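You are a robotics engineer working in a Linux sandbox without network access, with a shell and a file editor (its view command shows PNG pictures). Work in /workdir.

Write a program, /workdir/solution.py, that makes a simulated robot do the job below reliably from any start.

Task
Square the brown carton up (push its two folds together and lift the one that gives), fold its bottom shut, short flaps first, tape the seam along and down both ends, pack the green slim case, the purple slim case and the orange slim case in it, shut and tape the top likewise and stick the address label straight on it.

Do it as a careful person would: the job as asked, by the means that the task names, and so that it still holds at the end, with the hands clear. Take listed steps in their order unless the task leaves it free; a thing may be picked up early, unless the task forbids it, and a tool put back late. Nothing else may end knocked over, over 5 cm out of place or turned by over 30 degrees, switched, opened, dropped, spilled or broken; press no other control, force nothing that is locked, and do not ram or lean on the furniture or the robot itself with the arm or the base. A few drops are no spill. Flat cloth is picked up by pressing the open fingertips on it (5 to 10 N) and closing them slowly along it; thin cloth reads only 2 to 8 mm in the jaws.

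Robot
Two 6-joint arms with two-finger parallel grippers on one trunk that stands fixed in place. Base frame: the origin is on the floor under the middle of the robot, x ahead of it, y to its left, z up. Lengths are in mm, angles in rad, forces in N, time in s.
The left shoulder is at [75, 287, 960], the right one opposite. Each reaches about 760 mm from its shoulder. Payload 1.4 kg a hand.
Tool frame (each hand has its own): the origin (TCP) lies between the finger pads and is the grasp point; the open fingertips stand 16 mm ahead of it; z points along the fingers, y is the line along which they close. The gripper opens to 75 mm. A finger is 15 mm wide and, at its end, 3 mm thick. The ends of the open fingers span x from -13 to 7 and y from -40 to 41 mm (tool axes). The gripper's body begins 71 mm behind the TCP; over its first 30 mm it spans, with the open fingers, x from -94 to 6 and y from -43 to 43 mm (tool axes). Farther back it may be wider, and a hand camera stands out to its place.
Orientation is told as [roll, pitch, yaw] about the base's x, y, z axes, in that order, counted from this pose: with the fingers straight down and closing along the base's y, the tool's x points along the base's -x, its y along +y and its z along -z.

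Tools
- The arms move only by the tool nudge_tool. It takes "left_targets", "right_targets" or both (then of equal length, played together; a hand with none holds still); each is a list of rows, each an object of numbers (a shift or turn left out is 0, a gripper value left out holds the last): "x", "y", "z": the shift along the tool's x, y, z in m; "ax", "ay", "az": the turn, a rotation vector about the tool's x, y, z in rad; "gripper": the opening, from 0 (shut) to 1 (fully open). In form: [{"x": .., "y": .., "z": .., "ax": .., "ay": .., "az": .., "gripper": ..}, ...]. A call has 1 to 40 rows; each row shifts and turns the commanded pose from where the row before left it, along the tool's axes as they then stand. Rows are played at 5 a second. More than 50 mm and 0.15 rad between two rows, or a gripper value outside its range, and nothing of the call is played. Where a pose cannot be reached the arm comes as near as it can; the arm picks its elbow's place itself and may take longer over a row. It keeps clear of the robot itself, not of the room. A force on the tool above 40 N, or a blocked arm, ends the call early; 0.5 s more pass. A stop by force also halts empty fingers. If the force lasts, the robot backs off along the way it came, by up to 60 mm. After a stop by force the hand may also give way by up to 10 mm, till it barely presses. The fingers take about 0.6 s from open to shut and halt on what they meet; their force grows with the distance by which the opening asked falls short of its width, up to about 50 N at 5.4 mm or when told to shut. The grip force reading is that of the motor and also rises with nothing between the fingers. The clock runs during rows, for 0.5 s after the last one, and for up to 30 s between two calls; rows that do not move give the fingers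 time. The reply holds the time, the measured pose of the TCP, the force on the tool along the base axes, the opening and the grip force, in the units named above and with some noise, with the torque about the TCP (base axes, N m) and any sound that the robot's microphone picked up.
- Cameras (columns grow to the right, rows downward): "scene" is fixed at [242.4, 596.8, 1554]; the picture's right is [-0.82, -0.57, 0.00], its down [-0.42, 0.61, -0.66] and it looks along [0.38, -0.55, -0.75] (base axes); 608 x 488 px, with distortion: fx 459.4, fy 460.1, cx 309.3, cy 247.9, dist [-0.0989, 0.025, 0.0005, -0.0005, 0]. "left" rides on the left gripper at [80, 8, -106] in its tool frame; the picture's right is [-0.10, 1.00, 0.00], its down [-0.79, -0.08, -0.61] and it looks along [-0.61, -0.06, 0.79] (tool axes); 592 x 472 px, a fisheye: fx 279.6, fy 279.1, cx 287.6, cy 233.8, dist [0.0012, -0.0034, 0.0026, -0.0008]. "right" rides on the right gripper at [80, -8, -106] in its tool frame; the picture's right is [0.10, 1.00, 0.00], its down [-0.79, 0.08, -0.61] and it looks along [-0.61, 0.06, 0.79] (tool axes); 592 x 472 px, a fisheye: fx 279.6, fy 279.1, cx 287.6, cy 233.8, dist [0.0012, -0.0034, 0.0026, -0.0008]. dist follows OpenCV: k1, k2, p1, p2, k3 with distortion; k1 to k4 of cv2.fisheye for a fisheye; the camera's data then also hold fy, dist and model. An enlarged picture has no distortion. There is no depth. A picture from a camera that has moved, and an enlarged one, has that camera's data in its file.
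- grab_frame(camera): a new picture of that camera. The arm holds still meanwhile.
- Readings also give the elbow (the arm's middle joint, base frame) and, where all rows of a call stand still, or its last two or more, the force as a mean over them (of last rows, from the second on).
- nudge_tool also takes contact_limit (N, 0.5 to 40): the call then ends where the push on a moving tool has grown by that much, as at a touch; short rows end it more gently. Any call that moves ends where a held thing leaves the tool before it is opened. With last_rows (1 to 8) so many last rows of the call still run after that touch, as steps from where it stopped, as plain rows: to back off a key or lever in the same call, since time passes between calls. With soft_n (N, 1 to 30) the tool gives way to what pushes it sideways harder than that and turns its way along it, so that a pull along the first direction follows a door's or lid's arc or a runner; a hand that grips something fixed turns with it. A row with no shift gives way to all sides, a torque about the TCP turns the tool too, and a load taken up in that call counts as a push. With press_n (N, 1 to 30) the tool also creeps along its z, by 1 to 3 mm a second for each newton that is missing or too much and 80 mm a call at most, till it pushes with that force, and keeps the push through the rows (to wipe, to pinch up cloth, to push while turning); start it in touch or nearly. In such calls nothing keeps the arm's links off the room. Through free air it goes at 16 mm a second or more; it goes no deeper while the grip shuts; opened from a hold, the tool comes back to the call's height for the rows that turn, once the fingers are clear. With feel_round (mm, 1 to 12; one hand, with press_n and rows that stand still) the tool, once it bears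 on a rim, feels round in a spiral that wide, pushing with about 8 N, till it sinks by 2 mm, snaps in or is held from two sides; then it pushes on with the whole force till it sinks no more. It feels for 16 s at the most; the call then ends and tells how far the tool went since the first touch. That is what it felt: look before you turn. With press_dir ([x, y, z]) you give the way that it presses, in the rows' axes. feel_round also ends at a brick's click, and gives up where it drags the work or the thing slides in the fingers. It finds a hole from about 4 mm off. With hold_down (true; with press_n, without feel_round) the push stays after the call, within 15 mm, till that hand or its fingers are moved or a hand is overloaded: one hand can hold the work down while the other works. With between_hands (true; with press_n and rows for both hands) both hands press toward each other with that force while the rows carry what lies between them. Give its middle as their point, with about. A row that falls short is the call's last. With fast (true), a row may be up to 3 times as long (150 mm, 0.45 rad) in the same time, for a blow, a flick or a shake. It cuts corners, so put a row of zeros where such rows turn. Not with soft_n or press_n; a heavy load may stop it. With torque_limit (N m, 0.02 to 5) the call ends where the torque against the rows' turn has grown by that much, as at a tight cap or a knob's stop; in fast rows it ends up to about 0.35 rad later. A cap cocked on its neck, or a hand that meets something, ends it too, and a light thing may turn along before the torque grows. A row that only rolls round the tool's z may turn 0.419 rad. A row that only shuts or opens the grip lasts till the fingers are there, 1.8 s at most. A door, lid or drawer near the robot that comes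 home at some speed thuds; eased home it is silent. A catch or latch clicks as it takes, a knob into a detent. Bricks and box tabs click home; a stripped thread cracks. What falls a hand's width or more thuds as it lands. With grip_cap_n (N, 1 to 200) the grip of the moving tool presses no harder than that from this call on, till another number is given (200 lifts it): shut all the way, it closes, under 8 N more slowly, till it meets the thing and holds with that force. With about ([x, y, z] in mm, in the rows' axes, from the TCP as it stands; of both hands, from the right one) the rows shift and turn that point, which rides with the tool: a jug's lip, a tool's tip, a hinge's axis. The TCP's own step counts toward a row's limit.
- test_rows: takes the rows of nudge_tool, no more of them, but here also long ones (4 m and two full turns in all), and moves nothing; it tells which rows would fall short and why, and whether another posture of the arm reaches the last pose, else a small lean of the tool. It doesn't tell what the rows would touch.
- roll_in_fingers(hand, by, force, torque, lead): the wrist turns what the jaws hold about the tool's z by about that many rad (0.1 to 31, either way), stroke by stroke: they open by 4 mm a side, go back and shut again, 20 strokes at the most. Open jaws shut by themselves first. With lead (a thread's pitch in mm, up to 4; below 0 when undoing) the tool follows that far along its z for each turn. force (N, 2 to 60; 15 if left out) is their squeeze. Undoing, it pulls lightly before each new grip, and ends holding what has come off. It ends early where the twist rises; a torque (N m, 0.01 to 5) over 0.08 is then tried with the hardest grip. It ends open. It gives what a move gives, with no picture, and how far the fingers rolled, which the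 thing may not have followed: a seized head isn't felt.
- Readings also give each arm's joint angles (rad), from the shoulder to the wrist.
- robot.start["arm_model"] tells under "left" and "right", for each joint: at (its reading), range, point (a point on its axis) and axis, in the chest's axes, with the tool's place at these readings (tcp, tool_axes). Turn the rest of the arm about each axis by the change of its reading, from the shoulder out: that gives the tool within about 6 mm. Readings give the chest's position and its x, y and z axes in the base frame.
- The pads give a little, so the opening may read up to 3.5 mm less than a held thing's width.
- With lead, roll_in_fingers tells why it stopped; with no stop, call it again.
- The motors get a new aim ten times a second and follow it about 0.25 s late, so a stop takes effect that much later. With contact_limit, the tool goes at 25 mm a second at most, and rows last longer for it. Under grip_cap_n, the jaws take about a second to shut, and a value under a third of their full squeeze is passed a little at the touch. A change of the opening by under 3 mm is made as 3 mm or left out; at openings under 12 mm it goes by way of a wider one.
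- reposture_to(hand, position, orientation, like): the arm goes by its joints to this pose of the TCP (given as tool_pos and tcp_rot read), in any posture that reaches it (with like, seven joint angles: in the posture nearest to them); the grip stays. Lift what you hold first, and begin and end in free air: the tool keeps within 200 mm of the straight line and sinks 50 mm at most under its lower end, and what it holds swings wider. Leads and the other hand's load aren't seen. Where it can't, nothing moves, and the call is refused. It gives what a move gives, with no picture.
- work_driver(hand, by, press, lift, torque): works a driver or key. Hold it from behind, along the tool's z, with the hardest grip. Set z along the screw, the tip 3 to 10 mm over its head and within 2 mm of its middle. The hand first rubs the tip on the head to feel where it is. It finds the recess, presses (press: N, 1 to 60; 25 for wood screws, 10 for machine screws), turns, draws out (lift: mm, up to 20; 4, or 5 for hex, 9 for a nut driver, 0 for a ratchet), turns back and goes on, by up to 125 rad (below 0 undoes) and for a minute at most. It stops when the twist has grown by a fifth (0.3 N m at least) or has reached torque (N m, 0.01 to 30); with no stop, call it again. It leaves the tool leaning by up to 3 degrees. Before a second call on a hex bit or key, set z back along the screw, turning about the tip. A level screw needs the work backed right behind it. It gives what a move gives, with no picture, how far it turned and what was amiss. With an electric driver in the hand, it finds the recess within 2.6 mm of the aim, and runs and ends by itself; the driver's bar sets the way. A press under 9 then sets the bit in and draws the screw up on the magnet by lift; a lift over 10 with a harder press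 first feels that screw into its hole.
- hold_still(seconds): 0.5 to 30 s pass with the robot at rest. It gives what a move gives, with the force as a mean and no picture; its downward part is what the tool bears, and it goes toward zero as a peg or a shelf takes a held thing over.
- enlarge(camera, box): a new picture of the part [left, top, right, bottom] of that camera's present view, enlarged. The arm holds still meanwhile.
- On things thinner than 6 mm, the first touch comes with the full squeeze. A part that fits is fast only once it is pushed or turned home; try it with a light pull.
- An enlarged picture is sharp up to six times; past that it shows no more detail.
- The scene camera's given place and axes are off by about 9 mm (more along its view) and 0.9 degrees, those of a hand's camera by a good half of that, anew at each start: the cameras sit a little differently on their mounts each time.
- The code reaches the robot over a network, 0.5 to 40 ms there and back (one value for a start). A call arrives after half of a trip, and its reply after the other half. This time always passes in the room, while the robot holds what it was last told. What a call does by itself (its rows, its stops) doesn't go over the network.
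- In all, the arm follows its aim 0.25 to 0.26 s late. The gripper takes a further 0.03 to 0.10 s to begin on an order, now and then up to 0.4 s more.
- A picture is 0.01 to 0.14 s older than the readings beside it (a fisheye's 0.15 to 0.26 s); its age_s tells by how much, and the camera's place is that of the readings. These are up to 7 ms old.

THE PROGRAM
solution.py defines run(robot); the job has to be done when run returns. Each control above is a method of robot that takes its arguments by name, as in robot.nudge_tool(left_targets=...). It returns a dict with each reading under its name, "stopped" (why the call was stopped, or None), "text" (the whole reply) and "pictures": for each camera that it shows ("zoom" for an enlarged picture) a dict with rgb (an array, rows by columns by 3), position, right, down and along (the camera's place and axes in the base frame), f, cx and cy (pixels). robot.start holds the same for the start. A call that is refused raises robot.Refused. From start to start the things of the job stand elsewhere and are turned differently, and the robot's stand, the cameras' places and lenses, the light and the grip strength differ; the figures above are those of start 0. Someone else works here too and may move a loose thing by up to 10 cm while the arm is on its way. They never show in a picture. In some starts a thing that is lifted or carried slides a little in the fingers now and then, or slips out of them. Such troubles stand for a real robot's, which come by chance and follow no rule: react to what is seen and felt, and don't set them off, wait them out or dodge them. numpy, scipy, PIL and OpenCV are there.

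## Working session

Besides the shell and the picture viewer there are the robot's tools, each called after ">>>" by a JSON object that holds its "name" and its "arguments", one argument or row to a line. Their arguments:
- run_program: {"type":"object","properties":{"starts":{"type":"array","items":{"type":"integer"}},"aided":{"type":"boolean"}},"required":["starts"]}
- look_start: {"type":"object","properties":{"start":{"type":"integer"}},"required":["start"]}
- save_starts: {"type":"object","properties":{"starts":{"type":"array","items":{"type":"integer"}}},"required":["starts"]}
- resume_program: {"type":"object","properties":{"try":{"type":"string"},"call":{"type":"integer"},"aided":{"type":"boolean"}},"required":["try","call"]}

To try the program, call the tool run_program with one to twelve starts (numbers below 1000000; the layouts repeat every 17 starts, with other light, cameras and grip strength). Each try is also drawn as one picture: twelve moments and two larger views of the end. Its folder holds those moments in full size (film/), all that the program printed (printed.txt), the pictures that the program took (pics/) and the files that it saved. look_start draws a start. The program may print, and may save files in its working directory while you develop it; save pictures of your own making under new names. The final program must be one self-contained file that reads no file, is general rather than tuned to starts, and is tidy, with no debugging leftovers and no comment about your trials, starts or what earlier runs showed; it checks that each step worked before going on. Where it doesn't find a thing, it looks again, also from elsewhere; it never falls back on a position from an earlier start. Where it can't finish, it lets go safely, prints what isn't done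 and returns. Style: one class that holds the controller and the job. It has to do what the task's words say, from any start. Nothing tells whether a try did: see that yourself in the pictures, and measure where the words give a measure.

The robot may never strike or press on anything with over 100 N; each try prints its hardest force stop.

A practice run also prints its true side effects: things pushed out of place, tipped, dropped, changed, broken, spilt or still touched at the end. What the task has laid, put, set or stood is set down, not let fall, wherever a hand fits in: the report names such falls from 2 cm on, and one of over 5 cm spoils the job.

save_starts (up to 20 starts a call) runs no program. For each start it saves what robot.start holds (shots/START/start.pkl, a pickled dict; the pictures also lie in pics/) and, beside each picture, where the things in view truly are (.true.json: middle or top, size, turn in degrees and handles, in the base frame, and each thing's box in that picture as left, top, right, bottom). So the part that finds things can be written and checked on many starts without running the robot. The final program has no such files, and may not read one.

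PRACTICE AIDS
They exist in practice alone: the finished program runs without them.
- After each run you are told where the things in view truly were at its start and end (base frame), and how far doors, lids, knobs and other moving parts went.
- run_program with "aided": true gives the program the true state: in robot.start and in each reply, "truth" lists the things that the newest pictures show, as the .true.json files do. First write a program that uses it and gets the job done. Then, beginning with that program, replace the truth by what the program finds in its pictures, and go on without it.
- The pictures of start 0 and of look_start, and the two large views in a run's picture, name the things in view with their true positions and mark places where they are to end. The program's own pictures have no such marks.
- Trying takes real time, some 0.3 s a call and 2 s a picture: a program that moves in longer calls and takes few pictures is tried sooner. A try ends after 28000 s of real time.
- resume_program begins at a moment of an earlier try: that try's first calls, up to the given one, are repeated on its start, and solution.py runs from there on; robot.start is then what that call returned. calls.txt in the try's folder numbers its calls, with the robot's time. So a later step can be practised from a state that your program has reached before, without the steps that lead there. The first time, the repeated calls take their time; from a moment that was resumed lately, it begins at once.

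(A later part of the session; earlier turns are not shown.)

```bash
cd /workdir; cat src/0_geometry.py src/1_vision.py
```

```text
"""Sets up a flat carton, packs three cases into it, tapes it shut and labels it.

Lengths are in mm, forces in N, joint angles in rad and all other angles in degrees.
"""
from collections import namedtuple

import cv2
import numpy as np
from scipy.optimize import lsq_linear
from scipy.spatial.transform import Rotation

HANDS = ('left', 'right')
CAMERAS = HANDS + ('scene',)
SIDE = {'left': 1, 'right': -1}
X, Y, UP = np.eye(3)
ZERO = np.zeros(3)
FINGERS_DOWN = np.diag([-1., 1., -1.])
TABLE = 740.
TROUBLES = RuntimeError, ValueError, cv2.error

# The arms: joint ranges, servo stiffness (N m/rad), and the lag that friction leaves when a joint moves up or down.
LOW = np.array([-2.583, -1.536, 0.45, -1.536, 0.22, -2.059])
HIGH = np.array([3.019, 2.059, 3.054, 1.536, 2.92, 2.059])
STIFFNESS = np.array([80., 80., 80., 10., 10., 10.])
FRICTION_UP = np.array([7.5, 16.5, 15., 15.5, 15.5, 15.5]) / 1000
FRICTION_DOWN = np.array([-5., -21., -18., -19., -15., -12.]) / 1000
# What the motors do not read: the links' give per N m of gravity and per rad of servo lag, and the first joint's play.
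SAG = np.radians([0., .05, .03, .27, .63, 1.3])
FLEX = np.array([.05, .05, .03, .11, .17, .2])
PLAY = np.array([.0022, 0., 0., 0., 0., 0.])
TIP = np.array([-1., 0., 16.])

# The tool point `at` is to be at p, with the tool's axes R, and to push with `force` there.
Aim = namedtuple('Aim', 'p R at force grip', defaults=(TIP, ZERO, None))


def vec(*values):
    return np.array(values, float)


def length(v):
    return float(np.sqrt(np.dot(v, v)))


def unit(v):
    return np.asarray(v, float) / length(v)


def cross(a, b):
    return vec(a[1] * b[2] - a[2] * b[1], a[2] * b[0] - a[0] * b[2], a[0] * b[1] - a[1] * b[0])


def cos(degrees):
    return np.cos(np.radians(degrees))


def sin(degrees):
    return np.sin(np.radians(degrees))


def heading(v):
    return float(np.degrees(np.arctan2(v[1], v[0])))


def matrix(rotation_vector):
    return cv2.Rodrigues(np.asarray(rotation_vector, float))[0]


def rotvec(R):
    return Rotation.from_matrix(R).as_rotvec()


def turn(axis, degrees):
    return matrix(unit(axis) * np.radians(degrees))


def leaned(x, top=ZERO):
    """Tool axes with the fingers down and x along `x`, then the wrist leaned toward `top` by its length in degrees."""
    x = unit(x)
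    return matrix(np.radians(cross(UP, top))) @ np.column_stack([x, cross(-UP, x), -UP])


def shifted(aim, by=ZERO, **changes):
    return aim._replace(**{'p': aim.p + by, 'grip': None, **changes})


def chain(hand, q):
    """The joints' places and axes, and the TCP with the tool's axes."""
    s = SIDE[hand]
    base = vec(60, 300 * s, 960)
    swing = matrix(UP * -s * q[0])
    upper, fore, wrist = (swing @ matrix(Y * angle) for angle in np.cumsum(q[1:4]))
    neck = wrist @ matrix(X * -s * (q[4] - np.pi / 2))
    tool = neck @ matrix(UP * -s * q[5])
    shoulder = base + 20 * swing[:, 0]
    elbow = shoulder + 264 * upper[:, 2]
    pitch = elbow + fore @ vec(-60, 0, 245)
    centre = pitch + 74 * wrist[:, 2]
    axes = [-s * UP, swing[:, 1], swing[:, 1], swing[:, 1], -s * wrist[:, 0], -s * neck[:, 2]]
    places = [base, shoulder, elbow, pitch, centre, centre]
    return np.array(places), np.array(axes), centre + tool @ vec(44, 0, 166.3), tool


def forward(hand, q):
    return chain(hand, q)[2:]


def jacobian(hand, q, at=ZERO):
    """Motion of the tool point `at` (m) and turn of the tool per rad of each joint."""
    places, axes, p, R = chain(hand, q)
    return np.vstack([np.cross(axes, (p + R @ at - places) / 1000).T, axes.T])


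def inverse(hand, p, R):
    s = SIDE[hand]
    centre = p - R @ vec(44, 0, 166.3) - vec(60, 300 * s, 960)
    yaw = np.arctan2(centre[1], centre[0])
    M = matrix(UP * -yaw) @ R
    pitch = (np.arctan2(M[0, 2], M[2, 2]) + .5) % (2 * np.pi) - .5
    side = -np.arcsin(np.clip(M[1, 2], -1, 1))
    N = matrix(X * -side) @ matrix(Y * -pitch) @ M
    out, high = np.hypot(*centre[:2]) - 20 - 74 * np.sin(pitch), centre[2] - 74 * np.cos(pitch)
    fore = np.hypot(60, 245)
    bend = np.arccos(np.clip((out ** 2 + high ** 2 - 264 ** 2 - fore ** 2) / (2 * 264 * fore), -1, 1))
    q2 = np.arctan2(out, high) - np.arctan2(fore * np.sin(bend), 264 + fore * np.cos(bend))
    q3 = bend + np.arctan2(60, 245)
    return vec(-s * yaw, q2, q3, pitch - q2 - q3, np.pi / 2 - s * side, -s * np.arctan2(N[1, 0], N[0, 0]))


def gravity(hand, q):
    """The torque of the arm's own weight on each joint."""
    places, axes, p, R = chain(hand, q)
    centres = np.vstack([(places[1:4] + places[2:5]) / 2, places[4], p + R @ vec(-35, 0, -95)])
    weights = np.triu(np.tile(9.81 * vec(1.2, 1., .4, .4, .7), (6, 1)), -1)
    levers = (weights @ centres - weights.sum(1)[:, None] * places) / 1000
    return (np.cross(levers, -UP) * axes).sum(1)


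def flex(hand, q, lag):
    """How far the links stand from where the motors read them, their fixed offsets aside."""
    return SAG * gravity(hand, q) - FLEX * lag - PLAY * np.tanh(lag / .003)


# Joint angles (degrees) from which the cameras are calibrated; the first is the resting place.
SURVEY = {
    'left': [(-68, -42, 134, 56, 47, -86), (38, 31, 63, 74, 137, -82), (66, 38, 102, 63, 160, -56),
             (-11, -34, 149, -18, 90, -53), (48, 6, 161, -60, 143, -48), (56, 40, 61, 77, 158, 80),
             (39, 40, 46, 73, 130, 79), (44, 17, 76, 79, 105, 95), (43, 13, 65, 71, 91, 46),
             (-41, 1, 161, -31, 24, 109), (-18, 15, 161, -63, 59, 57), (12, -37, 153, -32, 71, 101),
             (-24, 24, 47, 79, 57, -25)],
    'right': [(0, -25, 116, 66, 75, 0), (52, 46, 61, 57, 149, -70), (66, 32, 49, 78, 160, -20),
              (43, -26, 107, 42, 94, -68), (12, -26, 104, 50, 55, -87), (59, 27, 145, -78, 142, -88),
              (46, 34, 137, -66, 103, -76), (-10, -37, 149, -3, 61, -32), (48, 16, 135, -63, 77, 82),
              (12, -1, 115, 70, 17, 72), (40, 30, 54, 73, 75, 92), (60, 14, 85, 60, 112, 107),
              (55, 57, 43, 59, 148, 44)]}
# Further postures from which either hand looks for what did not show.
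LOOKOUTS = (-25, -38, 128, 62, 78, -30), (14, 5, 95, 62, 88, 0), (35, 0, 95, 70, 105, 40)
# Likely size of each camera's errors: six joint offsets, shift and twist of the mount, focal length.
SPREAD = np.array([[.03] * 6 + [4.] * 3 + [.006] * 3 + [.005]] * 2 + [[0.] * 6 + [7.] * 3 + [.01] * 3 + [.005]])


def pixels(shot, local):
    """Pixels of points given in the camera's axes."""
    off_axis = np.hypot(local[..., 0], local[..., 1]) + 1e-9
    k = shot['dist']
    if shot['model'] == 'fisheye':
        angle = np.arctan2(off_axis, local[..., 2])
        radius = angle * np.polyval([*k[::-1], 1], np.minimum(angle, 1.4) ** 2)
    else:
        radius = off_axis / np.maximum(local[..., 2], .01 * off_axis)
        radius = radius * np.polyval([k[1], k[0], 1], np.minimum(radius, 1.2) ** 2)
    scale = vec(shot['f'], shot['fy']) / (1 + shot['stretch'])
    return local[..., :2] * (radius / off_axis)[..., None] * scale + (shot['cx'], shot['cy'])


def project(shot, points):
    return pixels(shot, (np.asarray(points, float) - shot['place']) @ shot['axes'])


def rays(shot, where):
    """Unit rays in the camera's axes through these pixels."""
    K = np.array([[shot['f'], 0, shot['cx']], [0, shot['fy'], shot['cy']], [0, 0, 1]])
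    undistort = cv2.fisheye.undistortPoints if shot['model'] == 'fisheye' else cv2.undistortPoints
    flat = undistort(np.asarray(where, float).reshape(-1, 1, 2), K, np.array(shot['dist'], float))[:, 0]
    along = np.column_stack([flat, np.ones(len(flat))])
    return along / np.linalg.norm(along, axis=1, keepdims=True)


def block(xs, ys, zs):
    return np.array([(x, y, z) for x in xs for y in ys for z in zs], float)


def rod(a, b, radius):
    side = unit(cross(b - a, vec(.3, .5, .8)))
    ring = [radius * (side * cos(t) + cross(unit(b - a), side) * sin(t)) for t in range(0, 360, 45)]
    return np.array([a + (b - a) * t + r for t in np.linspace(0, 1, 4) for r in ring])


def robot_parts(hand, q, opening):
    """Point clouds of the arm's convex parts: fingers, rail and motor first."""
    places, axes, p, R = chain(hand, q)
    profile = ((16, -5, 2), (-12, -31, 7), (-33, -50, 16), (-51, -95, 24), (-70, -95, 26))
    parts = [np.vstack([block((x, 7), (s * opening / 2, s * (opening / 2 + thick)), (z,)) for z, x, thick in pair])
             for s in (1, -1) for pair in zip(profile, profile[1:])]
    parts += [block((-97, -45, 7), (-44, 0, 44), (-68, -92)), rod(vec(-46, 0, -90), vec(-46, 0, -200), 34),
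              rod(vec(-20, 8 * SIDE[hand], -126), vec(105, 8 * SIDE[hand], -126), 22)]
    links = [rod(places[i] - 30 * unit(places[i + 1] - places[i]), places[i + 1] + 30 * unit(places[i + 1] - places[i]), 52)
             for i in (1, 2, 3)]
    bend = places[2] + turn(axes[2], -45) @ (places[3] - places[2]) * .3
    links += [np.vstack([rod(places[2], bend, 55), rod(bend, places[3], 45)]),
              rod(places[4], places[4] + 102 * SIDE[hand] * axes[4], 38)]
    return [part @ R.T + p for part in parts] + links


def hidden(shot, margin):
    """Where the arms, or the screens named in the picture, hide the room."""
    mask = np.zeros(shot['rgb'].shape[:2], np.uint8)
    parts = [part for hand, (q, opening) in shot['arms'].items()
             for part in robot_parts(hand, q, opening)[:9 if hand == shot['camera'] else None]]
    for part in parts + shot.get('screens', []):
        local = (part - shot['place']) @ shot['axes']
        local = local[local[:, 2] > .1 * np.linalg.norm(local, axis=1)]
        if len(local) > 2:
            cv2.fillConvexPoly(mask, cv2.convexHull(pixels(shot, local).astype(np.int32)), 1)
    return cv2.dilate(mask, np.ones((2 * margin + 1,) * 2, np.uint8)) > 0


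def features(shot):
    """Rays and descriptors of the picture's landmarks."""
    grey = cv2.resize(cv2.cvtColor(shot['rgb'], cv2.COLOR_RGB2GRAY), None, fx=2, fy=2, interpolation=cv2.INTER_CUBIC)
    free = cv2.resize((~hidden(shot, 20)).astype(np.uint8), None, fx=2, fy=2, interpolation=cv2.INTER_NEAREST)
    points, looks = cv2.SIFT_create(1500, contrastThreshold=.02, enable_precise_upscale=True).detectAndCompute(grey, free)
    if len(points) < 2:
        return np.tile(UP, (2, 1)), np.zeros((2, 128), np.float32)
    return rays(shot, np.array([point.pt for point in points]) / 2 - .25), np.sqrt(looks / looks.sum(1, keepdims=True))


def matches(a, b):
    """Index pairs of the landmarks that two pictures share."""
    alike = a['looks'] @ b['looks'].T
    j = alike.argmax(1)
    second, first = np.partition(alike, -2, 1)[:, -2:].T
    i = np.flatnonzero((alike.argmax(0)[j] == np.arange(len(j))) & (1 - first < .6 * (1 - second)))
    A, B = a['rays'][i], b['rays'][j[i]]
    skew = np.cross(A @ a['axes'].T, B @ b['axes'].T) @ unit(a['place'] - b['place'] + 1e-6)
    keep = (A[:, 2] > .3) & (B[:, 2] > .3) & (abs(skew) < .15)
    if keep.sum() < 15:
        return []
    i, A, B = i[keep], A[keep], B[keep]
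    agree = cv2.findEssentialMat(A[:, :2] / A[:, 2:], B[:, :2] / B[:, 2:], np.eye(3), cv2.RANSAC, .999, .004)[1]
    return [] if agree is None or agree.sum() < 14 else [(k, j[k]) for k in i[agree.ravel() > 0]]


def sightings(shots):
    """Picture number, landmark number and ray for each sighting of a landmark seen at least three times."""
    leader, groups = {}, {}

    def root(key):
        while leader.setdefault(key, key) != key:
            key = leader[key]
        return key

    shots = [dict(shot, **dict(zip(('rays', 'looks'), features(shot)))) for shot in shots]
    for a in range(len(shots)):
        for b in range(a):
            for i, j in matches(shots[a], shots[b]):
                leader[root((a, i))] = root((b, j))
    for key in list(leader):
        groups.setdefault(root(key), []).append(key)
    tracks = [[key for key in group if sum(key[0] == other[0] for other in group) == 1] for group in groups.values()]
    tracks = [t for t in tracks if len(t) >= 3 and np.ptp([shots[a]['place'] for a, _ in t], axis=0).max() > 60]
    if len(tracks) < 40:
        raise RuntimeError('too few landmarks to calibrate the cameras')
    seen = [(a, n, shots[a]['rays'][i]) for n, track in enumerate(tracks) for a, i in track]
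    return [np.array(column) for column in zip(*seen)]


def ray_misses(origins, directions, landmark, weights):
    """Each ray's angular miss of the point nearest to all rays of its landmark."""
    across = (np.eye(3) - directions[:, :, None] * directions[:, None]) * weights[:, None, None]
    terms = np.concatenate([across, across @ origins[:, :, None]], 2)
    sums = np.add.reduceat(terms, np.flatnonzero(np.diff(landmark, prepend=-1)))
    points = np.linalg.solve(sums[:, :, :3] + 1e-9 * np.eye(3), sums[:, :, 3:])[landmark, :, 0] - origins
    return points / np.linalg.norm(points, axis=1, keepdims=True) - directions
```

```bash
cd /workdir; cat src/2_shapes.py
```

```text
def ramp(values, zero, one):
    return np.clip((values - zero) / (one - zero), 0, 1)


def table_colour(shot):
    """The commonest colourless shade on the table in this picture."""
    where = project(shot, block(np.arange(360, 640, 8), np.arange(-380, 580, 8), (TABLE,))).round().astype(int)
    where = where[((where >= 0) & (where < shot['rgb'].shape[1::-1])).all(1)]
    where = where[~hidden(shot, 5)[where[:, 1], where[:, 0]]]
    colours = np.log(cv2.blur(shot['rgb'], (3, 3))[where[:, 1], where[:, 0]] + 3.)
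    colours = colours[colours[:, 1] > np.percentile(colours[:, 1], 80) - .45]
    warmth = colours[:, 0] - colours[:, 2]
    return np.median(colours[warmth < np.percentile(warmth, 15) + .12], 0)


def likeness(shot, kind):
    """Per pixel: 1 where it has the colour of `kind`, -1 where it has not, 0 where the picture cannot tell."""
    raw = cv2.GaussianBlur(shot['rgb'].astype(np.float32), (0, 0), .8)
    red, green, blue = np.moveaxis(np.log(raw + 3) - shot['table'], 2, 0)
    a, b = red - green, green - blue
    lit = ramp(np.maximum(red, green), -1.5, -1.1)
    if kind == 'card':
        match = (2 * ramp(b, .07, .23) * ramp(a, -.05, .05) - 1) * ramp(a, .6, .5) * lit
    elif kind == 'red':
        match = 2 * ramp(a - b, .2, .45) * ramp(a, .25, .45) * ramp(b, -.25, -.15) * lit - 1
    elif kind == 'orange':
        match = 2 * ramp(a, .3, .5) * np.maximum(ramp(a - .6 * b, .1, .25), ramp(a, .56, .62)) * ramp(b, .15, .3) - 1
    elif kind == 'green':
        match = 2 * ramp(a, -.08, -.22) * ramp(green, -.1, -.3) - 1
    elif kind == 'purple':
        match = 2 * ramp(b, -.1, -.3) * ramp(a, 0, .08) - 1
    elif kind == 'dark':
        match = ramp(np.maximum(red, green), -.15, -.4)
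    else:
        white = ramp(blue, .12, .32) * ramp(abs(b), .25, .15)
        match = 2 * cv2.morphologyEx(white, cv2.MORPH_CLOSE, np.ones((7, 7))) - 1
    return (match * ~hidden(shot, 3) * (raw.max(2) > 6)).astype(np.float32)


def sample(shot, image, points):
    """The image's values at a grid of points in the room; 0 outside the picture."""
    ahead = (points - shot['place']) @ shot['axes'][:, 2] > .3 * np.linalg.norm(points - shot['place'], axis=-1)
    return cv2.remap(image, project(shot, points).astype(np.float32), None, cv2.INTER_LINEAR) * ahead.astype(np.float32)


def plane(centre, u, v, half_u, half_v, step):
    a, b = np.meshgrid(np.arange(-half_u, half_u + 1, step), np.arange(-half_v, half_v + 1, step))
    return centre + a[..., None] * u + b[..., None] * v


def sweep(shots, kind, size, centre, reach):
    """Middle and heading of the level rectangle near `centre` that best shows the colour, with none of it around.

    What is white has to be framed by the dark feeder as well.
    """
    maps = [likeness(shot, kind) for shot in shots]
    frames = [(kind == 'white') * likeness(shot, 'dark') / 2 - np.maximum(image, 0) for shot, image in zip(shots, maps)]
    inner, outer = (tuple(side // 4 + rim | 1 for side in size) for rim in (0, 10))
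    best = []
    for angle in range(-90, 90, 6):
        grid = plane(centre, *turn(UP, angle)[:, :2].T, reach, reach, 4)
        votes, frame = (sum(sample(shot, image, grid) for shot, image in zip(shots, images)) for images in (maps, frames))
        within, around = (cv2.boxFilter(frame, -1, box, normalize=False) for box in (inner, outer))
        score = cv2.blur(votes, inner) + (around - within) / (np.prod(outer) - np.prod(inner))
        score[(grid[..., 0] < 190) & (abs(grid[..., 1]) < 480)] = -9
        best.append((score.max(), *grid.reshape(-1, 3)[score.argmax()], angle))
    return np.array(max(best)[1:])


def window(shot, kind, centre, radius):
    """The colour's likeness as a lens without distortion would see it round `centre`, and that lens."""
    ahead = unit(centre - shot['place'])
    right = unit(cross(shot['axes'][:, 1], ahead))
    axes = np.column_stack([right, cross(ahead, right), ahead])
    distance = max(length(centre - shot['place']), .7 * radius)
    grid = plane(shot['place'] + distance * ahead, right, axes[:, 1], radius, radius, radius / 200)[:401, :401]
    return sample(shot, likeness(shot, kind), grid), shot['place'], axes, 200 * distance / radius


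def outline(view, parts):
    image, place, axes, focal = view
    mask = np.zeros(image.shape, np.uint8)
    for part in parts:
        local = (part - place) @ axes
        corners = 200 + focal * local[:, :2] / np.maximum(local[:, 2:], 20)
        cv2.fillConvexPoly(mask, cv2.convexHull((16 * corners).astype(np.int32)), 1, cv2.LINE_8, 4)
    return mask


def fit(shots, kind, shape, start, steps, radius):
    """The values near `start` for which the convex parts of shape(*values) best cover the colour in all pictures.

    Also gives the share of the shape that shows the colour, from -1 to 1, in the pictures that see it.
    """
    views = [window(shot, kind, np.vstack(shape(*start)).mean(0), radius) for shot in shots]

    def score(values):
        parts = shape(*values)
        return sum(np.vdot(view[0], outline(view, parts)) for view in views)

    values, best = np.array(start, float), score(start)
    for scale in .5 ** np.arange(6):
        for _ in range(12):
            before = values
            for step in np.diag(steps)[np.nonzero(steps)] * scale:
                for trial in (values + step, values - step):
                    if (found := score(trial)) > best + 30 * scale:
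                        values, best = trial, found
                        break
            if values is before:
                break
    masks = [outline(view, shape(*values)) for view in views]
    seen = sum(np.vdot(abs(view[0]), mask) for view, mask in zip(views, masks))
    return values, best / max(seen, .25 * max(mask.sum() for mask in masks), 1)


def lying(points, x, y, z, angle):
    """Points of a thing's own frame, for that thing at this place and heading."""
    return points @ turn(UP, angle).T + vec(x, y, z)


def axes_of(place):
    """A thing's origin, and the level directions along and across its heading."""
    return vec(*place[:3]), *turn(UP, place[3])[:, :2].T


def disc(x, y, radius, zs):
    return np.array([(x + radius * cos(t), y + radius * sin(t), z) for t in range(0, 360, 20) for z in zs])


def carton_panels(centre, u, v, w, upper=(0, 0, 0, 0), lower=(0, 0, 0, 0)):
    """Walls and flaps of the carton, whose axis is w; the flaps' angles are those at +u, -u, +v and -v."""
    panels = []
    walls = ((u, 113, v, 88, 47), (-u, 113, v, 88, 47), (v, 88, u, 113, 50.5), (-v, 88, u, 113, 50.5))
    for (out, away, along, half, high), *angles in zip(walls, upper, lower):
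        edge = centre + out * away + np.outer((-1, 1), along) * half
        hinge = centre + out * away + np.outer((-1, 1), along) * (half - 9)
        panels.append(np.vstack([edge + w * high, edge - w * high]))
        for end, angle in zip((w, -w), angles):
            panels.append(np.vstack([hinge + end * high, hinge + end * (high + 86 * cos(angle)) - out * 86 * sin(angle)]))
    return panels


def flat_shape(*place):
    return [lying(block((-135.5, 135.5), (-194, 194), (1, 10)), *place)]


def tube_shape(x, y, z, angle, lower, lean, left, right):
    """The carton lying on a short wall, open toward the robot, its long walls leaning to the left by `lean`."""
    foot, ahead, v = axes_of((x, y, z, angle))
    u = UP * cos(lean) + v * sin(lean)
    return carton_panels(foot + 113 * u, u, v, -ahead, (0, 0, left, right), (lower,) * 4)


def standing_shape(x, y, z, angle, lower, *upper):
    """The carton with its axis upright, z being the height of its walls' middle."""
    middle, u, v = axes_of((x, y, z, angle))
    return carton_panels(middle, u, v, UP, upper, (lower,) * 4)


def case_shape(*place):
    halves = (77, 18, 11), (69, 26, 11), (69, 18, 19), (73.5, 22.5, 15.5)
    return [lying(np.vstack([block((-a, a), (-b, b), (19 - c, 19 + c)) for a, b, c in halves]), *place)]


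def gun_shape(*place):
    """The tape gun's red parts, handle and hub; its origin is under the handle's middle and it heads for its roller."""
    return [lying(block((-62, 62), (-11, 11), (17, 41)), *place), lying(disc(126, 25, 37, (55, 57)), *place)]


def label_shape(*place):
    return [lying(block((-57, 57), (-38, 38), (75,)), *place)]


def held_case(along, deep, pitch):
    """A case in the fingers, in the tool's frame; its values are zero where it lies as it was meant to be gripped."""
    return case_shape(-22, 0, -22, 0)[0] @ turn(Y, pitch).T + TIP + (along, 0, deep)


def held_label(aside, along, twist):
    """The label as it droops from the fingers, in the tool's frame."""
    return block((-38, 38), (0,), (-15, 99)) @ (turn(Y, twist) @ turn(X, -9)).T + TIP + (aside, 0, along)


# Colour, shape, size and height of the patch to search for, and the radius that holds the thing.
THINGS = {'flat carton': ('card', flat_shape, (271, 386), 8, 280), 'tape gun': ('red', gun_shape, (124, 24), 35, 190),
          'address label': ('white', label_shape, (114, 76), 75, 110),
          **{colour + ' case': (colour, case_shape, (150, 50), 25, 130) for colour in ('green', 'purple', 'orange')}}
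CASES = ('green case', 'purple case', 'orange case')
# The corners of the boxes that hold each thing, in its own frame.
BOXES = {'carton': [((-114, -89, -137), (114, 89, 137))], 'parcel': [((-114, -89, -53), (114, 89, 53))],
         'flat carton': [((-136, -194, 0), (136, 194, 40))], 'address label': [((-57, -60, 0), (86, 60, 80))],
         'tape gun': [((-62, -12, 0), (70, 12, 42)), ((70, -50, 0), (245, 80, 58))],
         **dict.fromkeys(CASES, [((-77, -26, 0), (77, 26, 38))])}
OPEN, SHUT = (0, 0, 0, 0), (90, 90, 90, 90)
TUBE_STEPS, STANDING_STEPS = (30, 30, 0, 5, 0, 5, 5, 5), (20, 20, 0, 4, 0, 0, 0, 4, 4)


def room_from(points):
    """How far to the left these points reach into the part of the table that both hands can work on."""
    return points[points[:, 0] < 570, 1].max(initial=-130)


def leftover(shots, kind, parts, radius):
    """How much of the colour shows just outside these parts, as a share of what shows inside."""
    outside = inside = 0
    for shot in shots:
        view = window(shot, kind, np.vstack(parts).mean(0), radius)
        mask = outline(view, parts)
        rim = cv2.dilate(mask, np.ones((41, 41))) - cv2.dilate(mask, np.ones((7, 7)))
        outside += (view[0][rim > 0] > .5).sum()
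        inside += (view[0][mask > 0] > .5).sum()
    return outside / max(inside, 1)


def tape_shown(shots, top, u, v):
    """For the near end, the seam and the far end: how much warmer or shinier than the card beside it each seen bit is."""
    faces = (-u, -UP, (12, 26, 40)), (UP, u, range(-100, 101, 20)), (u, -UP, (12, 26, 40))
    shown = [{} for _ in faces]
    for shot in shots:
        colours = cv2.split(np.log(cv2.blur(shot['rgb'], (3, 3)) + np.float32(3)) - np.float32(shot['table']))
        free = np.float32(~hidden(shot, 3))
        for bits, (out, along, places) in zip(shown, faces):
            for place in places:
                centre = top + 113.5 * u * (out @ u) + along * place
                grids = [plane(centre + aside * v, along, v, 3, 10, 2) for aside in (0, 48, -48)]
                middle, *sides = (vec(*(np.median(sample(shot, image, grid)) for image in colours), sample(shot, free, grid).mean())
                                  for grid in grids)
                sides = [side for side in sides if side[3] > .8 and side[0] - side[2] > .15]
                if sides and middle[3] > .8 and unit(shot['place'] - centre) @ out > .2 + .4 * out[2]:
                    red, green, blue, _ = middle - np.mean(sides, 0)
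                    bits[place] = max(bits.get(place, -1), red + max(-blue, red - green))
    return [np.array(list(bits.values())) for bits in shown]


# How the fingers' sloping edge meets each flap as it folds: the flap's angle, the offset along its hinge, the edge's
# rise, swing and roll, the flap's distance from the fingertips, and the downward force.
FOLDS = {'far': ((0, -10, 11, 15, 10, 34, 9), (12, -10, 11, 15, 10, 32, 9), (45, -10, 11, 15, 10, 26, 7),
                 (75, -10, 14, 15, 10, 22, 5), (90, -10, 32, 13, 9, 22, 5), (120, -10, 47, 9, 6, 22, 5)),
         'near': ((0, -12, 12, 18, -18, 34, 9), (12, -12, 12, 18, -18, 32, 9), (45, -12, 13, 18, -18, 26, 7),
                  (70, -12, 17, 18, -18, 22, 5), (85, -12, 22, 18, -18, 22, 6), (110, -12, 22, 18, -18, 22, 10)),
         'left': ((0, 0, 13, 0, 18, 32, 11), (12, 0, 13, 0, 18, 32, 11), (30, 5, 13, 0, 15, 30, 9),
                  (50, 10, 13, 0, 12, 28, 9), (90, 20, 13, 0, 7, 24, 12)),
         'right': ((0, 60, -14, 0, 14, 22, 8), (20, 60, -14, 0, 14, 22, 9), (40, 60, -6, 0, 12, 22, 9),
                   (90, 40, 14, 0, 8, 18, 6))}
SKID, HEEL = unit((-45, 0, -49)), vec(-5, 0, 16)
# The tape gun in the left hand: its roller and its hub.
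ROLLER, HUB = vec(186.5, 34.5, 0), disc(80, -25, 37, (-31,))
# The convex parts of each held thing, in the tool's frame.
HELD = {'tape gun': [block((-108, 16), (-11, 11), (-16, 8)), np.vstack([disc(80, -25, 56, (-33, 25)), disc(186, 30, 16, (-33, 25))])],
        'address label': [held_label(0, 0, 0)], **dict.fromkeys(CASES, [block((-101, 57), (-27, 27), (-7, 33))])}
# The weight of each held thing, and its centre in the tool's frame.
WEIGHTS = {'tape gun': (4.3, vec(75, -15, 0)), **dict.fromkeys(CASES, (.6, vec(-22, 0, 12)))}
```

```bash
cd /workdir; cat src/4_motion.py
```

```text
class CartonJob:
    """The controller of both arms and the job that it does."""

    def __init__(self, robot):
        self.robot = robot
        self.reading = dict(robot.start)
        self.sounds = []
        self.errors = dict(zip(CAMERAS, np.zeros(SPREAD.shape)))
        self.greys, self.places, self.twists = {}, {}, {}
        self.table = TABLE
        self.front = self.room = self.work = self.packing = self.gun_home = None
        self.roller_at, self.aside, self.lane, self.packed, self.labelled = ROLLER, 0., 0., {}, False
        self.held, self.screens = dict.fromkeys(HANDS), []
        self.sent, self.lead, self.aim, self.wanted = {}, {}, {}, {}
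        self.stand_still()

    @staticmethod
    def require(condition, trouble):
        if not condition:
            raise RuntimeError(trouble)

    # ---- Moving the arms ----

    def call(self, control, **arguments):
        try:
            reply = getattr(self.robot, control)(**arguments)
        except self.robot.Refused as refusal:
            raise RuntimeError(f'{control} was refused: {refusal}') from None
        self.reading.update({name: value for name, value in reply.items() if name != 'pictures'})
        self.sounds += [line for line in reply['text'].split('\n') if line.startswith('heard')]
        return reply

    def motors(self, hand):
        return np.delete(self.reading[hand + '_joint angles'], 2)

    def joints(self, hand):
        """The joints' true angles."""
        q = self.motors(hand)
        return q + self.errors[hand][:6] + flex(hand, q, self.sent[hand] - q)

    def point(self, hand, at=None):
        p, R = forward(hand, self.joints(hand))
        return p + R @ (self.aim[hand].at if at is None else at)

    def opening(self, hand):
        return self.reading[hand + '_grip_width']

    def stand_still(self):
        """Takes the arms' present places as their aims, as the robot does after a stop."""
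        for hand in HANDS:
            self.sent[hand], self.lead[hand] = self.motors(hand), np.zeros(6)
            self.aim_here(hand)

    def aim_here(self, hand, force=ZERO):
        self.wanted[hand] = self.joints(hand)
        p, R = forward(hand, self.wanted[hand])
        self.aim[hand] = Aim(p + R @ TIP, R, TIP, force)

    def lag_for(self, hand, q, aim):
        """The servo lag that bears the hand's load and makes the aim's force."""
        weight, centre = WEIGHTS.get(self.held[hand], (0., ZERO))
        torque = jacobian(hand, q, aim.at)[:3].T @ aim.force + weight * jacobian(hand, q, centre)[2]
        return torque / STIFFNESS

    def joint_range(self, hand):
        return LOW + self.errors[hand][:6] + .04, HIGH + self.errors[hand][:6] - .04

    def slack(self, hand, aim):
        """How far (rad) an aim keeps inside the joints' ranges, or its camera (per 200 mm) from the robot's stand."""
        q = inverse(hand, aim.p - aim.R @ aim.at, aim.R)
        low, high = self.joint_range(hand)
        x, y, z = aim.p + aim.R @ (vec(85, 0, -126) - aim.at)
        stand = min(max(x - 190, z - 880), max(np.hypot(x - 60, abs(y) - 300) - 105, z - 1030))
        return min((q - low).min(), (high - q).min(), stand / 200)

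    def clearance(self, hand, aim, *names, **places):
        return self.gap(robot_parts(hand, inverse(hand, aim.p - aim.R @ aim.at, aim.R), aim.grip or 0), *names, **places)

    def gap(self, parts, *names, **places):
        """How far these convex parts keep from these things, where they lie or at the places given."""
        points = np.vstack([(part + part[:, None]).reshape(-1, 3) / 2 for part in parts])
        places.update({name: self.places[name] for name in names})
        local = {name: (points - place[:3]) @ turn(UP, place[3]) for name, place in places.items()}
        return min(np.maximum(low - local[name], local[name] - high).max(1).min() for name in places for low, high in BOXES[name])

    def roomiest(self, hand, aims, enough=.15):
        """The first aim with enough slack, or else the one with the most."""
        return max(aims, key=lambda aim: min(self.slack(hand, aim), enough))

    def solve(self, hand, aim, near):
        """True joint angles for an aim. Where the joints run out, the tool's axes give way before its point does."""
        q = inverse(hand, aim.p - aim.R @ aim.at, aim.R)
        low, high = self.joint_range(hand)
        if (q > low).all() and (q < high).all():
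            return q
        q, weights = np.clip(near, low, high), vec(1, 1, 1, .03, .03, .03)
        for _ in range(30):
            p, R = forward(hand, q)
            miss = np.r_[(aim.p - p - R @ aim.at) / 1000, rotvec(aim.R @ R.T)] * weights
            system = np.vstack([jacobian(hand, q, aim.at) * weights[:, None], .01 * np.eye(6)])
            bounds = np.maximum(low - q, -.2), np.minimum(high - q, .2)
            step = lsq_linear(system, np.r_[miss, np.zeros(6)], bounds, 'bvls').x
            q = q + step
            if abs(step).max() < 5e-4:
                break
        return q

    def command_for(self, hand, q, aim):
        """Motor angles that bring the joints to q against friction, load and the aim's force."""
        self.lead[hand] = np.clip(self.lead[hand] + 12 * (q - self.wanted[hand]), np.minimum(FRICTION_DOWN, self.lead[hand]),
                                  np.maximum(FRICTION_UP, self.lead[hand]))
        self.wanted[hand] = q
        lag = self.lead[hand] + self.lag_for(hand, q, aim)
        return np.clip(q - self.errors[hand][:6] - flex(hand, q, lag) + lag, LOW + .003, HIGH - .003)

    def leg(self, ends, step, swing, by_joints):
        """The motor angles of each hand on its way to its next aim."""
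        starts, count = {}, 1
        for hand, end in ends.items():
            old, q = self.aim[hand], self.wanted[hand]
            start = Aim(old.p + old.R @ (end.at - old.at), old.R, end.at, old.force)
            spin = rotvec(start.R.T @ end.R)
            travel = self.solve(hand, end, np.clip(inverse(hand, end.p - end.R @ end.at, end.R), LOW, HIGH)) - q if by_joints else 0
            starts[hand] = start, spin, q, travel
            count = max(count, length(end.p - start.p) / step, length(end.force - start.force) / 4,
                        np.degrees(max(length(spin), np.abs(travel).max())) / swing)
        count = int(np.ceil(count - 1e-6))
        for share in np.arange(1, count + 1) / count:
            row = {}
            for hand, (start, spin, q, travel) in starts.items():
                end = self.aim[hand] = ends[hand]
                aim = Aim(start.p + share * (end.p - start.p), start.R @ matrix(share * spin), end.at,
                          start.force + share * (end.force - start.force))
                q = q + share * travel if by_joints else self.solve(hand, aim, self.wanted[hand])
                row[hand] = self.command_for(hand, q, aim), end.grip
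            yield row

    def rows_to(self, targets):
        """Rows for nudge_tool that lead to these motor angles, each within the tool's limits."""
        count = 1
        while True:
            rows = {hand: [] for hand in targets}
            for hand, (q, grip) in targets.items():
                poses = [forward(hand, angles) for angles in np.linspace(self.sent[hand], q, count + 1)]
                for (p0, R0), (p1, R1) in zip(poses, poses[1:]):
                    rows[hand].append(np.r_[R0.T @ (p1 - p0) / 1000, rotvec(R0.T @ R1)].round(9))
            if all(length(row[:3]) < .049 and length(row[3:]) < .148 for hand in rows for row in rows[hand]):
                break
            count += 1
        for hand, (q, grip) in targets.items():
            self.sent[hand] = q
            opening = {} if grip is None else {'gripper': float(np.clip(grip / 75, 0, 1))}
            rows[hand] = [dict(zip(('x', 'y', 'z', 'ax', 'ay', 'az'), row.tolist()), **opening) for row in rows[hand]]
        return rows

    def move(self, left=None, right=None, step=25, swing=6, rest=1, by_joints=False, again=True, **options):
        """Takes each hand through its aim or list of aims, `step` mm and `swing` degrees a row at most."""
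        ways = {hand: [way] if isinstance(way, Aim) else list(way) for hand, way in zip(HANDS, (left, right)) if way}
        rows = {hand: [] for hand in ways}
        for i in range(max(map(len, ways.values()))):
            for targets in self.leg({hand: way[min(i, len(way) - 1)] for hand, way in ways.items()}, step, swing, by_joints):
                for hand, more in self.rows_to(targets).items():
                    rows[hand] += more
        rows = {hand: rows[hand] + [{'x': 0.}] * rest for hand in rows}
        for first in range(0, len(next(iter(rows.values()))), 40):
            reply = self.call('nudge_tool', **{hand + '_targets': rows[hand][first:first + 40] for hand in rows}, **options)
            if reply['stopped']:
                self.stand_still()
                raise RuntimeError(f"the arms were stopped: {reply['stopped']}")
            if 'out of reach' in reply['text']:
                self.regain_command(*ways)
                miss = max(length(self.point(hand, way[-1].at) - way[-1].p) for hand, way in ways.items())
                self.require(miss < (70 if again else 25), 'an arm could not reach its place')
                if again:
                    self.move(**{hand: way[-1] for hand, way in ways.items()}, step=step, rest=rest, again=False, **options)
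                return

    def regain_command(self, *hands):
        """Orders the arms to where they stand, so that their command is known again after rows that fell short."""
        for hand in hands:
            self.sent[hand], self.lead[hand] = self.motors(hand), np.zeros(6)
            self.call('reposture_to', hand=hand, position=list(self.reading[hand + '_tool_pos']),
                      orientation=list(self.reading[hand + '_tcp_rot']), like=list(self.reading[hand + '_joint angles']))
            self.aim_here(hand)

    def go(self, hand, *aims, **options):
        self.move(**{hand: aims}, **options)

    def together(self, *stages, **options):
        """Moves through stages that each hold an aim for both hands."""
        self.move(**{hand: [stage[hand] for stage in stages] for hand in stages[0]}, **options)

    def grip(self, hands, opening, cap=200):
        self.move(**{hand: shifted(self.aim[hand], grip=opening) for hand in hands}, rest=5, grip_cap_n=cap)

    def settle(self, *hands, within=1.2):
        """Corrects what friction has left of the way to the aims, and learns each joint's lag either way as it does."""
        ways, opposite = {hand: np.sign(self.lead[hand]) * (abs(self.lead[hand]) > .004) for hand in hands}, {}
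        for turns in range(7):
            off = [hand for hand in hands if length(self.point(hand) - self.aim[hand].p) > within + 2 * (turns > 3)]
            if not off:
                return
            for hand in off:
                miss = self.wanted[hand] - self.joints(hand)
                lag, way = self.lead[hand] + miss, np.where(abs(miss) < .002, ways[hand], np.sign(miss))
                guess = np.clip(lag + .85 * np.sign(miss) * (FRICTION_UP - FRICTION_DOWN), .7 * FRICTION_DOWN, .7 * FRICTION_UP)
                known = opposite.setdefault(hand, np.full(6, np.nan))
                lead = np.where(way == ways[hand], lag, np.where(np.isnan(known), guess, known))
                opposite[hand], ways[hand] = np.where(way * ways[hand] < 0, lag, known), way
                self.lead[hand] = np.clip(np.where(abs(miss) < .002, self.lead[hand], lead), 2.2 * FRICTION_DOWN, 2.2 * FRICTION_UP)
            self.move(**{hand: shifted(self.aim[hand]) for hand in off})

    def has_arrived(self, hand, within=7):
        """Whether nothing has held the hand off its aim or above it."""
        miss = self.point(hand) - self.aim[hand].p
        return length(np.maximum(miss, (-np.inf, -np.inf, 0))) < within

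    def straddle(self, hand, above, down, thing):
        """Lowers the open fingers round a thing; where one of them lands on it, tries a little to either side."""
        for aside in (0, 6, -6):
            for aim in above, down:
                self.go(hand, shifted(aim, aside * aim.R[:, 1], grip=aim.grip), step=12 if aim is down else 25)
                self.settle(hand, within=2.3)
            if self.has_arrived(hand):
                return
        raise RuntimeError(f'the hand did not get down round the {thing}')

    def push(self, hand):
        """The force at the aim's point that the arm exerts beyond friction and load."""
        q, aim = self.motors(hand), self.aim[hand]
        lag = self.sent[hand] - q - self.lead[hand] - self.lag_for(hand, q, aim._replace(force=ZERO))
        J = jacobian(hand, q, aim.at)[:3]
        return np.linalg.solve(J @ (J.T / STIFFNESS[:, None]), J @ lag)

    def touch(self, aims, way, force, search=24):
        """Moves each hand on from its aim along `way` till it is held back, and presses there with `force`."""
        going = dict(aims)
        for depth in range(4, search + 1, 5):
            self.move(**{hand: shifted(aim, way * depth) for hand, aim in going.items()}, step=8)
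            going = {hand: aim for hand, aim in going.items() if (self.aim[hand].p - self.point(hand)) @ way < 3.5}
            if not going:
                break
        self.require(not going, 'a hand did not meet what it reached for')
        self.move(**{hand: shifted(aim, way * ((self.point(hand) - aim.p) @ way), force=aim.force + way * force)
                     for hand, aim in aims.items()})

    def posture(self, hand, degrees, grip=0):
        return Aim(*forward(hand, np.radians(degrees)), ZERO, grip=grip)

    def park(self, *hands, grip=0):
        self.move(**{hand: self.posture(hand, SURVEY[hand][0], grip) for hand in hands}, by_joints=True)
        self.regain_command(*hands)

    # ---- Calibration ----

    def look(self, camera):
        """A new picture with the camera's true place and axes."""
        shot = dict(self.call('grab_frame', camera=camera)['pictures'][camera], camera=camera, table=self.greys.get(camera))
        shot['arms'] = {hand: (self.joints(hand), self.opening(hand)) for hand in HANDS}
        poses = {hand: forward(hand, self.joints(hand)) for hand in HANDS}
        shot['screens'] = [part @ R.T + p for hand, (p, R) in poses.items() for part in HELD.get(self.held[hand], ())]
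        place, axes = shot['position'], np.column_stack([shot['right'], shot['down'], shot['along']])
        if camera in HANDS:
            p, R = self.reading[camera + '_tool_pos'], self.reading[camera + '_tcp_rot']
            R = Rotation.from_euler('xyz', R).as_matrix() @ FINGERS_DOWN
            place, axes = R.T @ (place - p), R.T @ axes
            shot['angles'] = self.joints(camera) - self.errors[camera][:6]
        shot['mount'] = place, Rotation.from_matrix(axes).as_matrix()
        return self.placed(shot, self.errors[camera])

    @staticmethod
    def placed(shot, error):
        p, R = forward(shot['camera'], shot['angles'] + error[:6]) if 'angles' in shot else (ZERO, np.eye(3))
        place, axes = shot['mount']
        return dict(shot, place=p + R @ (place + error[6:9]), axes=R @ matrix(error[9:12]) @ axes, stretch=error[12])

    def survey(self):
        """Pictures of the room from many postures of both arms."""
        self.park(*HANDS)
        shots = [self.look('scene')]
        for hand in HANDS:
            for degrees in SURVEY[hand][1:]:
                self.go(hand, self.posture(hand, degrees), by_joints=True, step=45, swing=8, rest=2)
                shots.append(self.look(hand))
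            self.park(hand)
        return shots

    def calibrate(self):
        """Fits the joint offsets and camera mounts so that all sightings of each landmark meet."""
        shots = self.survey()
        picture, landmark, ray = sightings(shots)
        camera = np.array([CAMERAS.index(shot['camera']) for shot in shots])
        angle = np.arccos(ray[:, 2]) + 1e-9
        free = np.flatnonzero(SPREAD)

        def errors(x):
            return np.bincount(free, x * SPREAD.flat[free], SPREAD.size).reshape(SPREAD.shape)

        def misses(x, weights):
            error = errors(x)
            views = [self.placed(shot, error[c]) for shot, c in zip(shots, camera)]
            wide = angle * (1 + error[camera[picture], 12])
            local = np.column_stack([ray[:, :2] * (np.sin(wide) / np.sin(angle))[:, None], np.cos(wide)])
            directions = (np.array([view['axes'] for view in views])[picture] @ local[:, :, None])[:, :, 0]
            return ray_misses(np.array([view['place'] for view in views])[picture], directions, landmark, weights ** 2)

        def residuals(x, weights, scale):
            return np.r_[(misses(x, weights) * weights[:, None]).ravel() / (5 * scale), x]

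        x, weights = np.zeros(len(free)), np.ones(len(ray))
        for scale in np.geomspace(.04, .002, 12):
            for _ in range(3):
                miss = np.linalg.norm(misses(x, weights), axis=1)
                weights = 1 / (1 + (miss / (2 * scale)) ** 2)
            now = residuals(x, weights, scale)
            J = np.array([residuals(x + 1e-3 * nudge, weights, scale) - now for nudge in np.eye(len(x))]).T * 1e3
            x = x - np.linalg.solve(J.T @ J, J.T @ now)
        self.require(np.median(miss) < .005, 'the cameras could not be calibrated')
        self.errors = dict(zip(CAMERAS, errors(x)))
        for hand in HANDS:
            self.aim_here(hand)
        self.greys = {camera: table_colour(self.look(camera)) for camera in CAMERAS}
```

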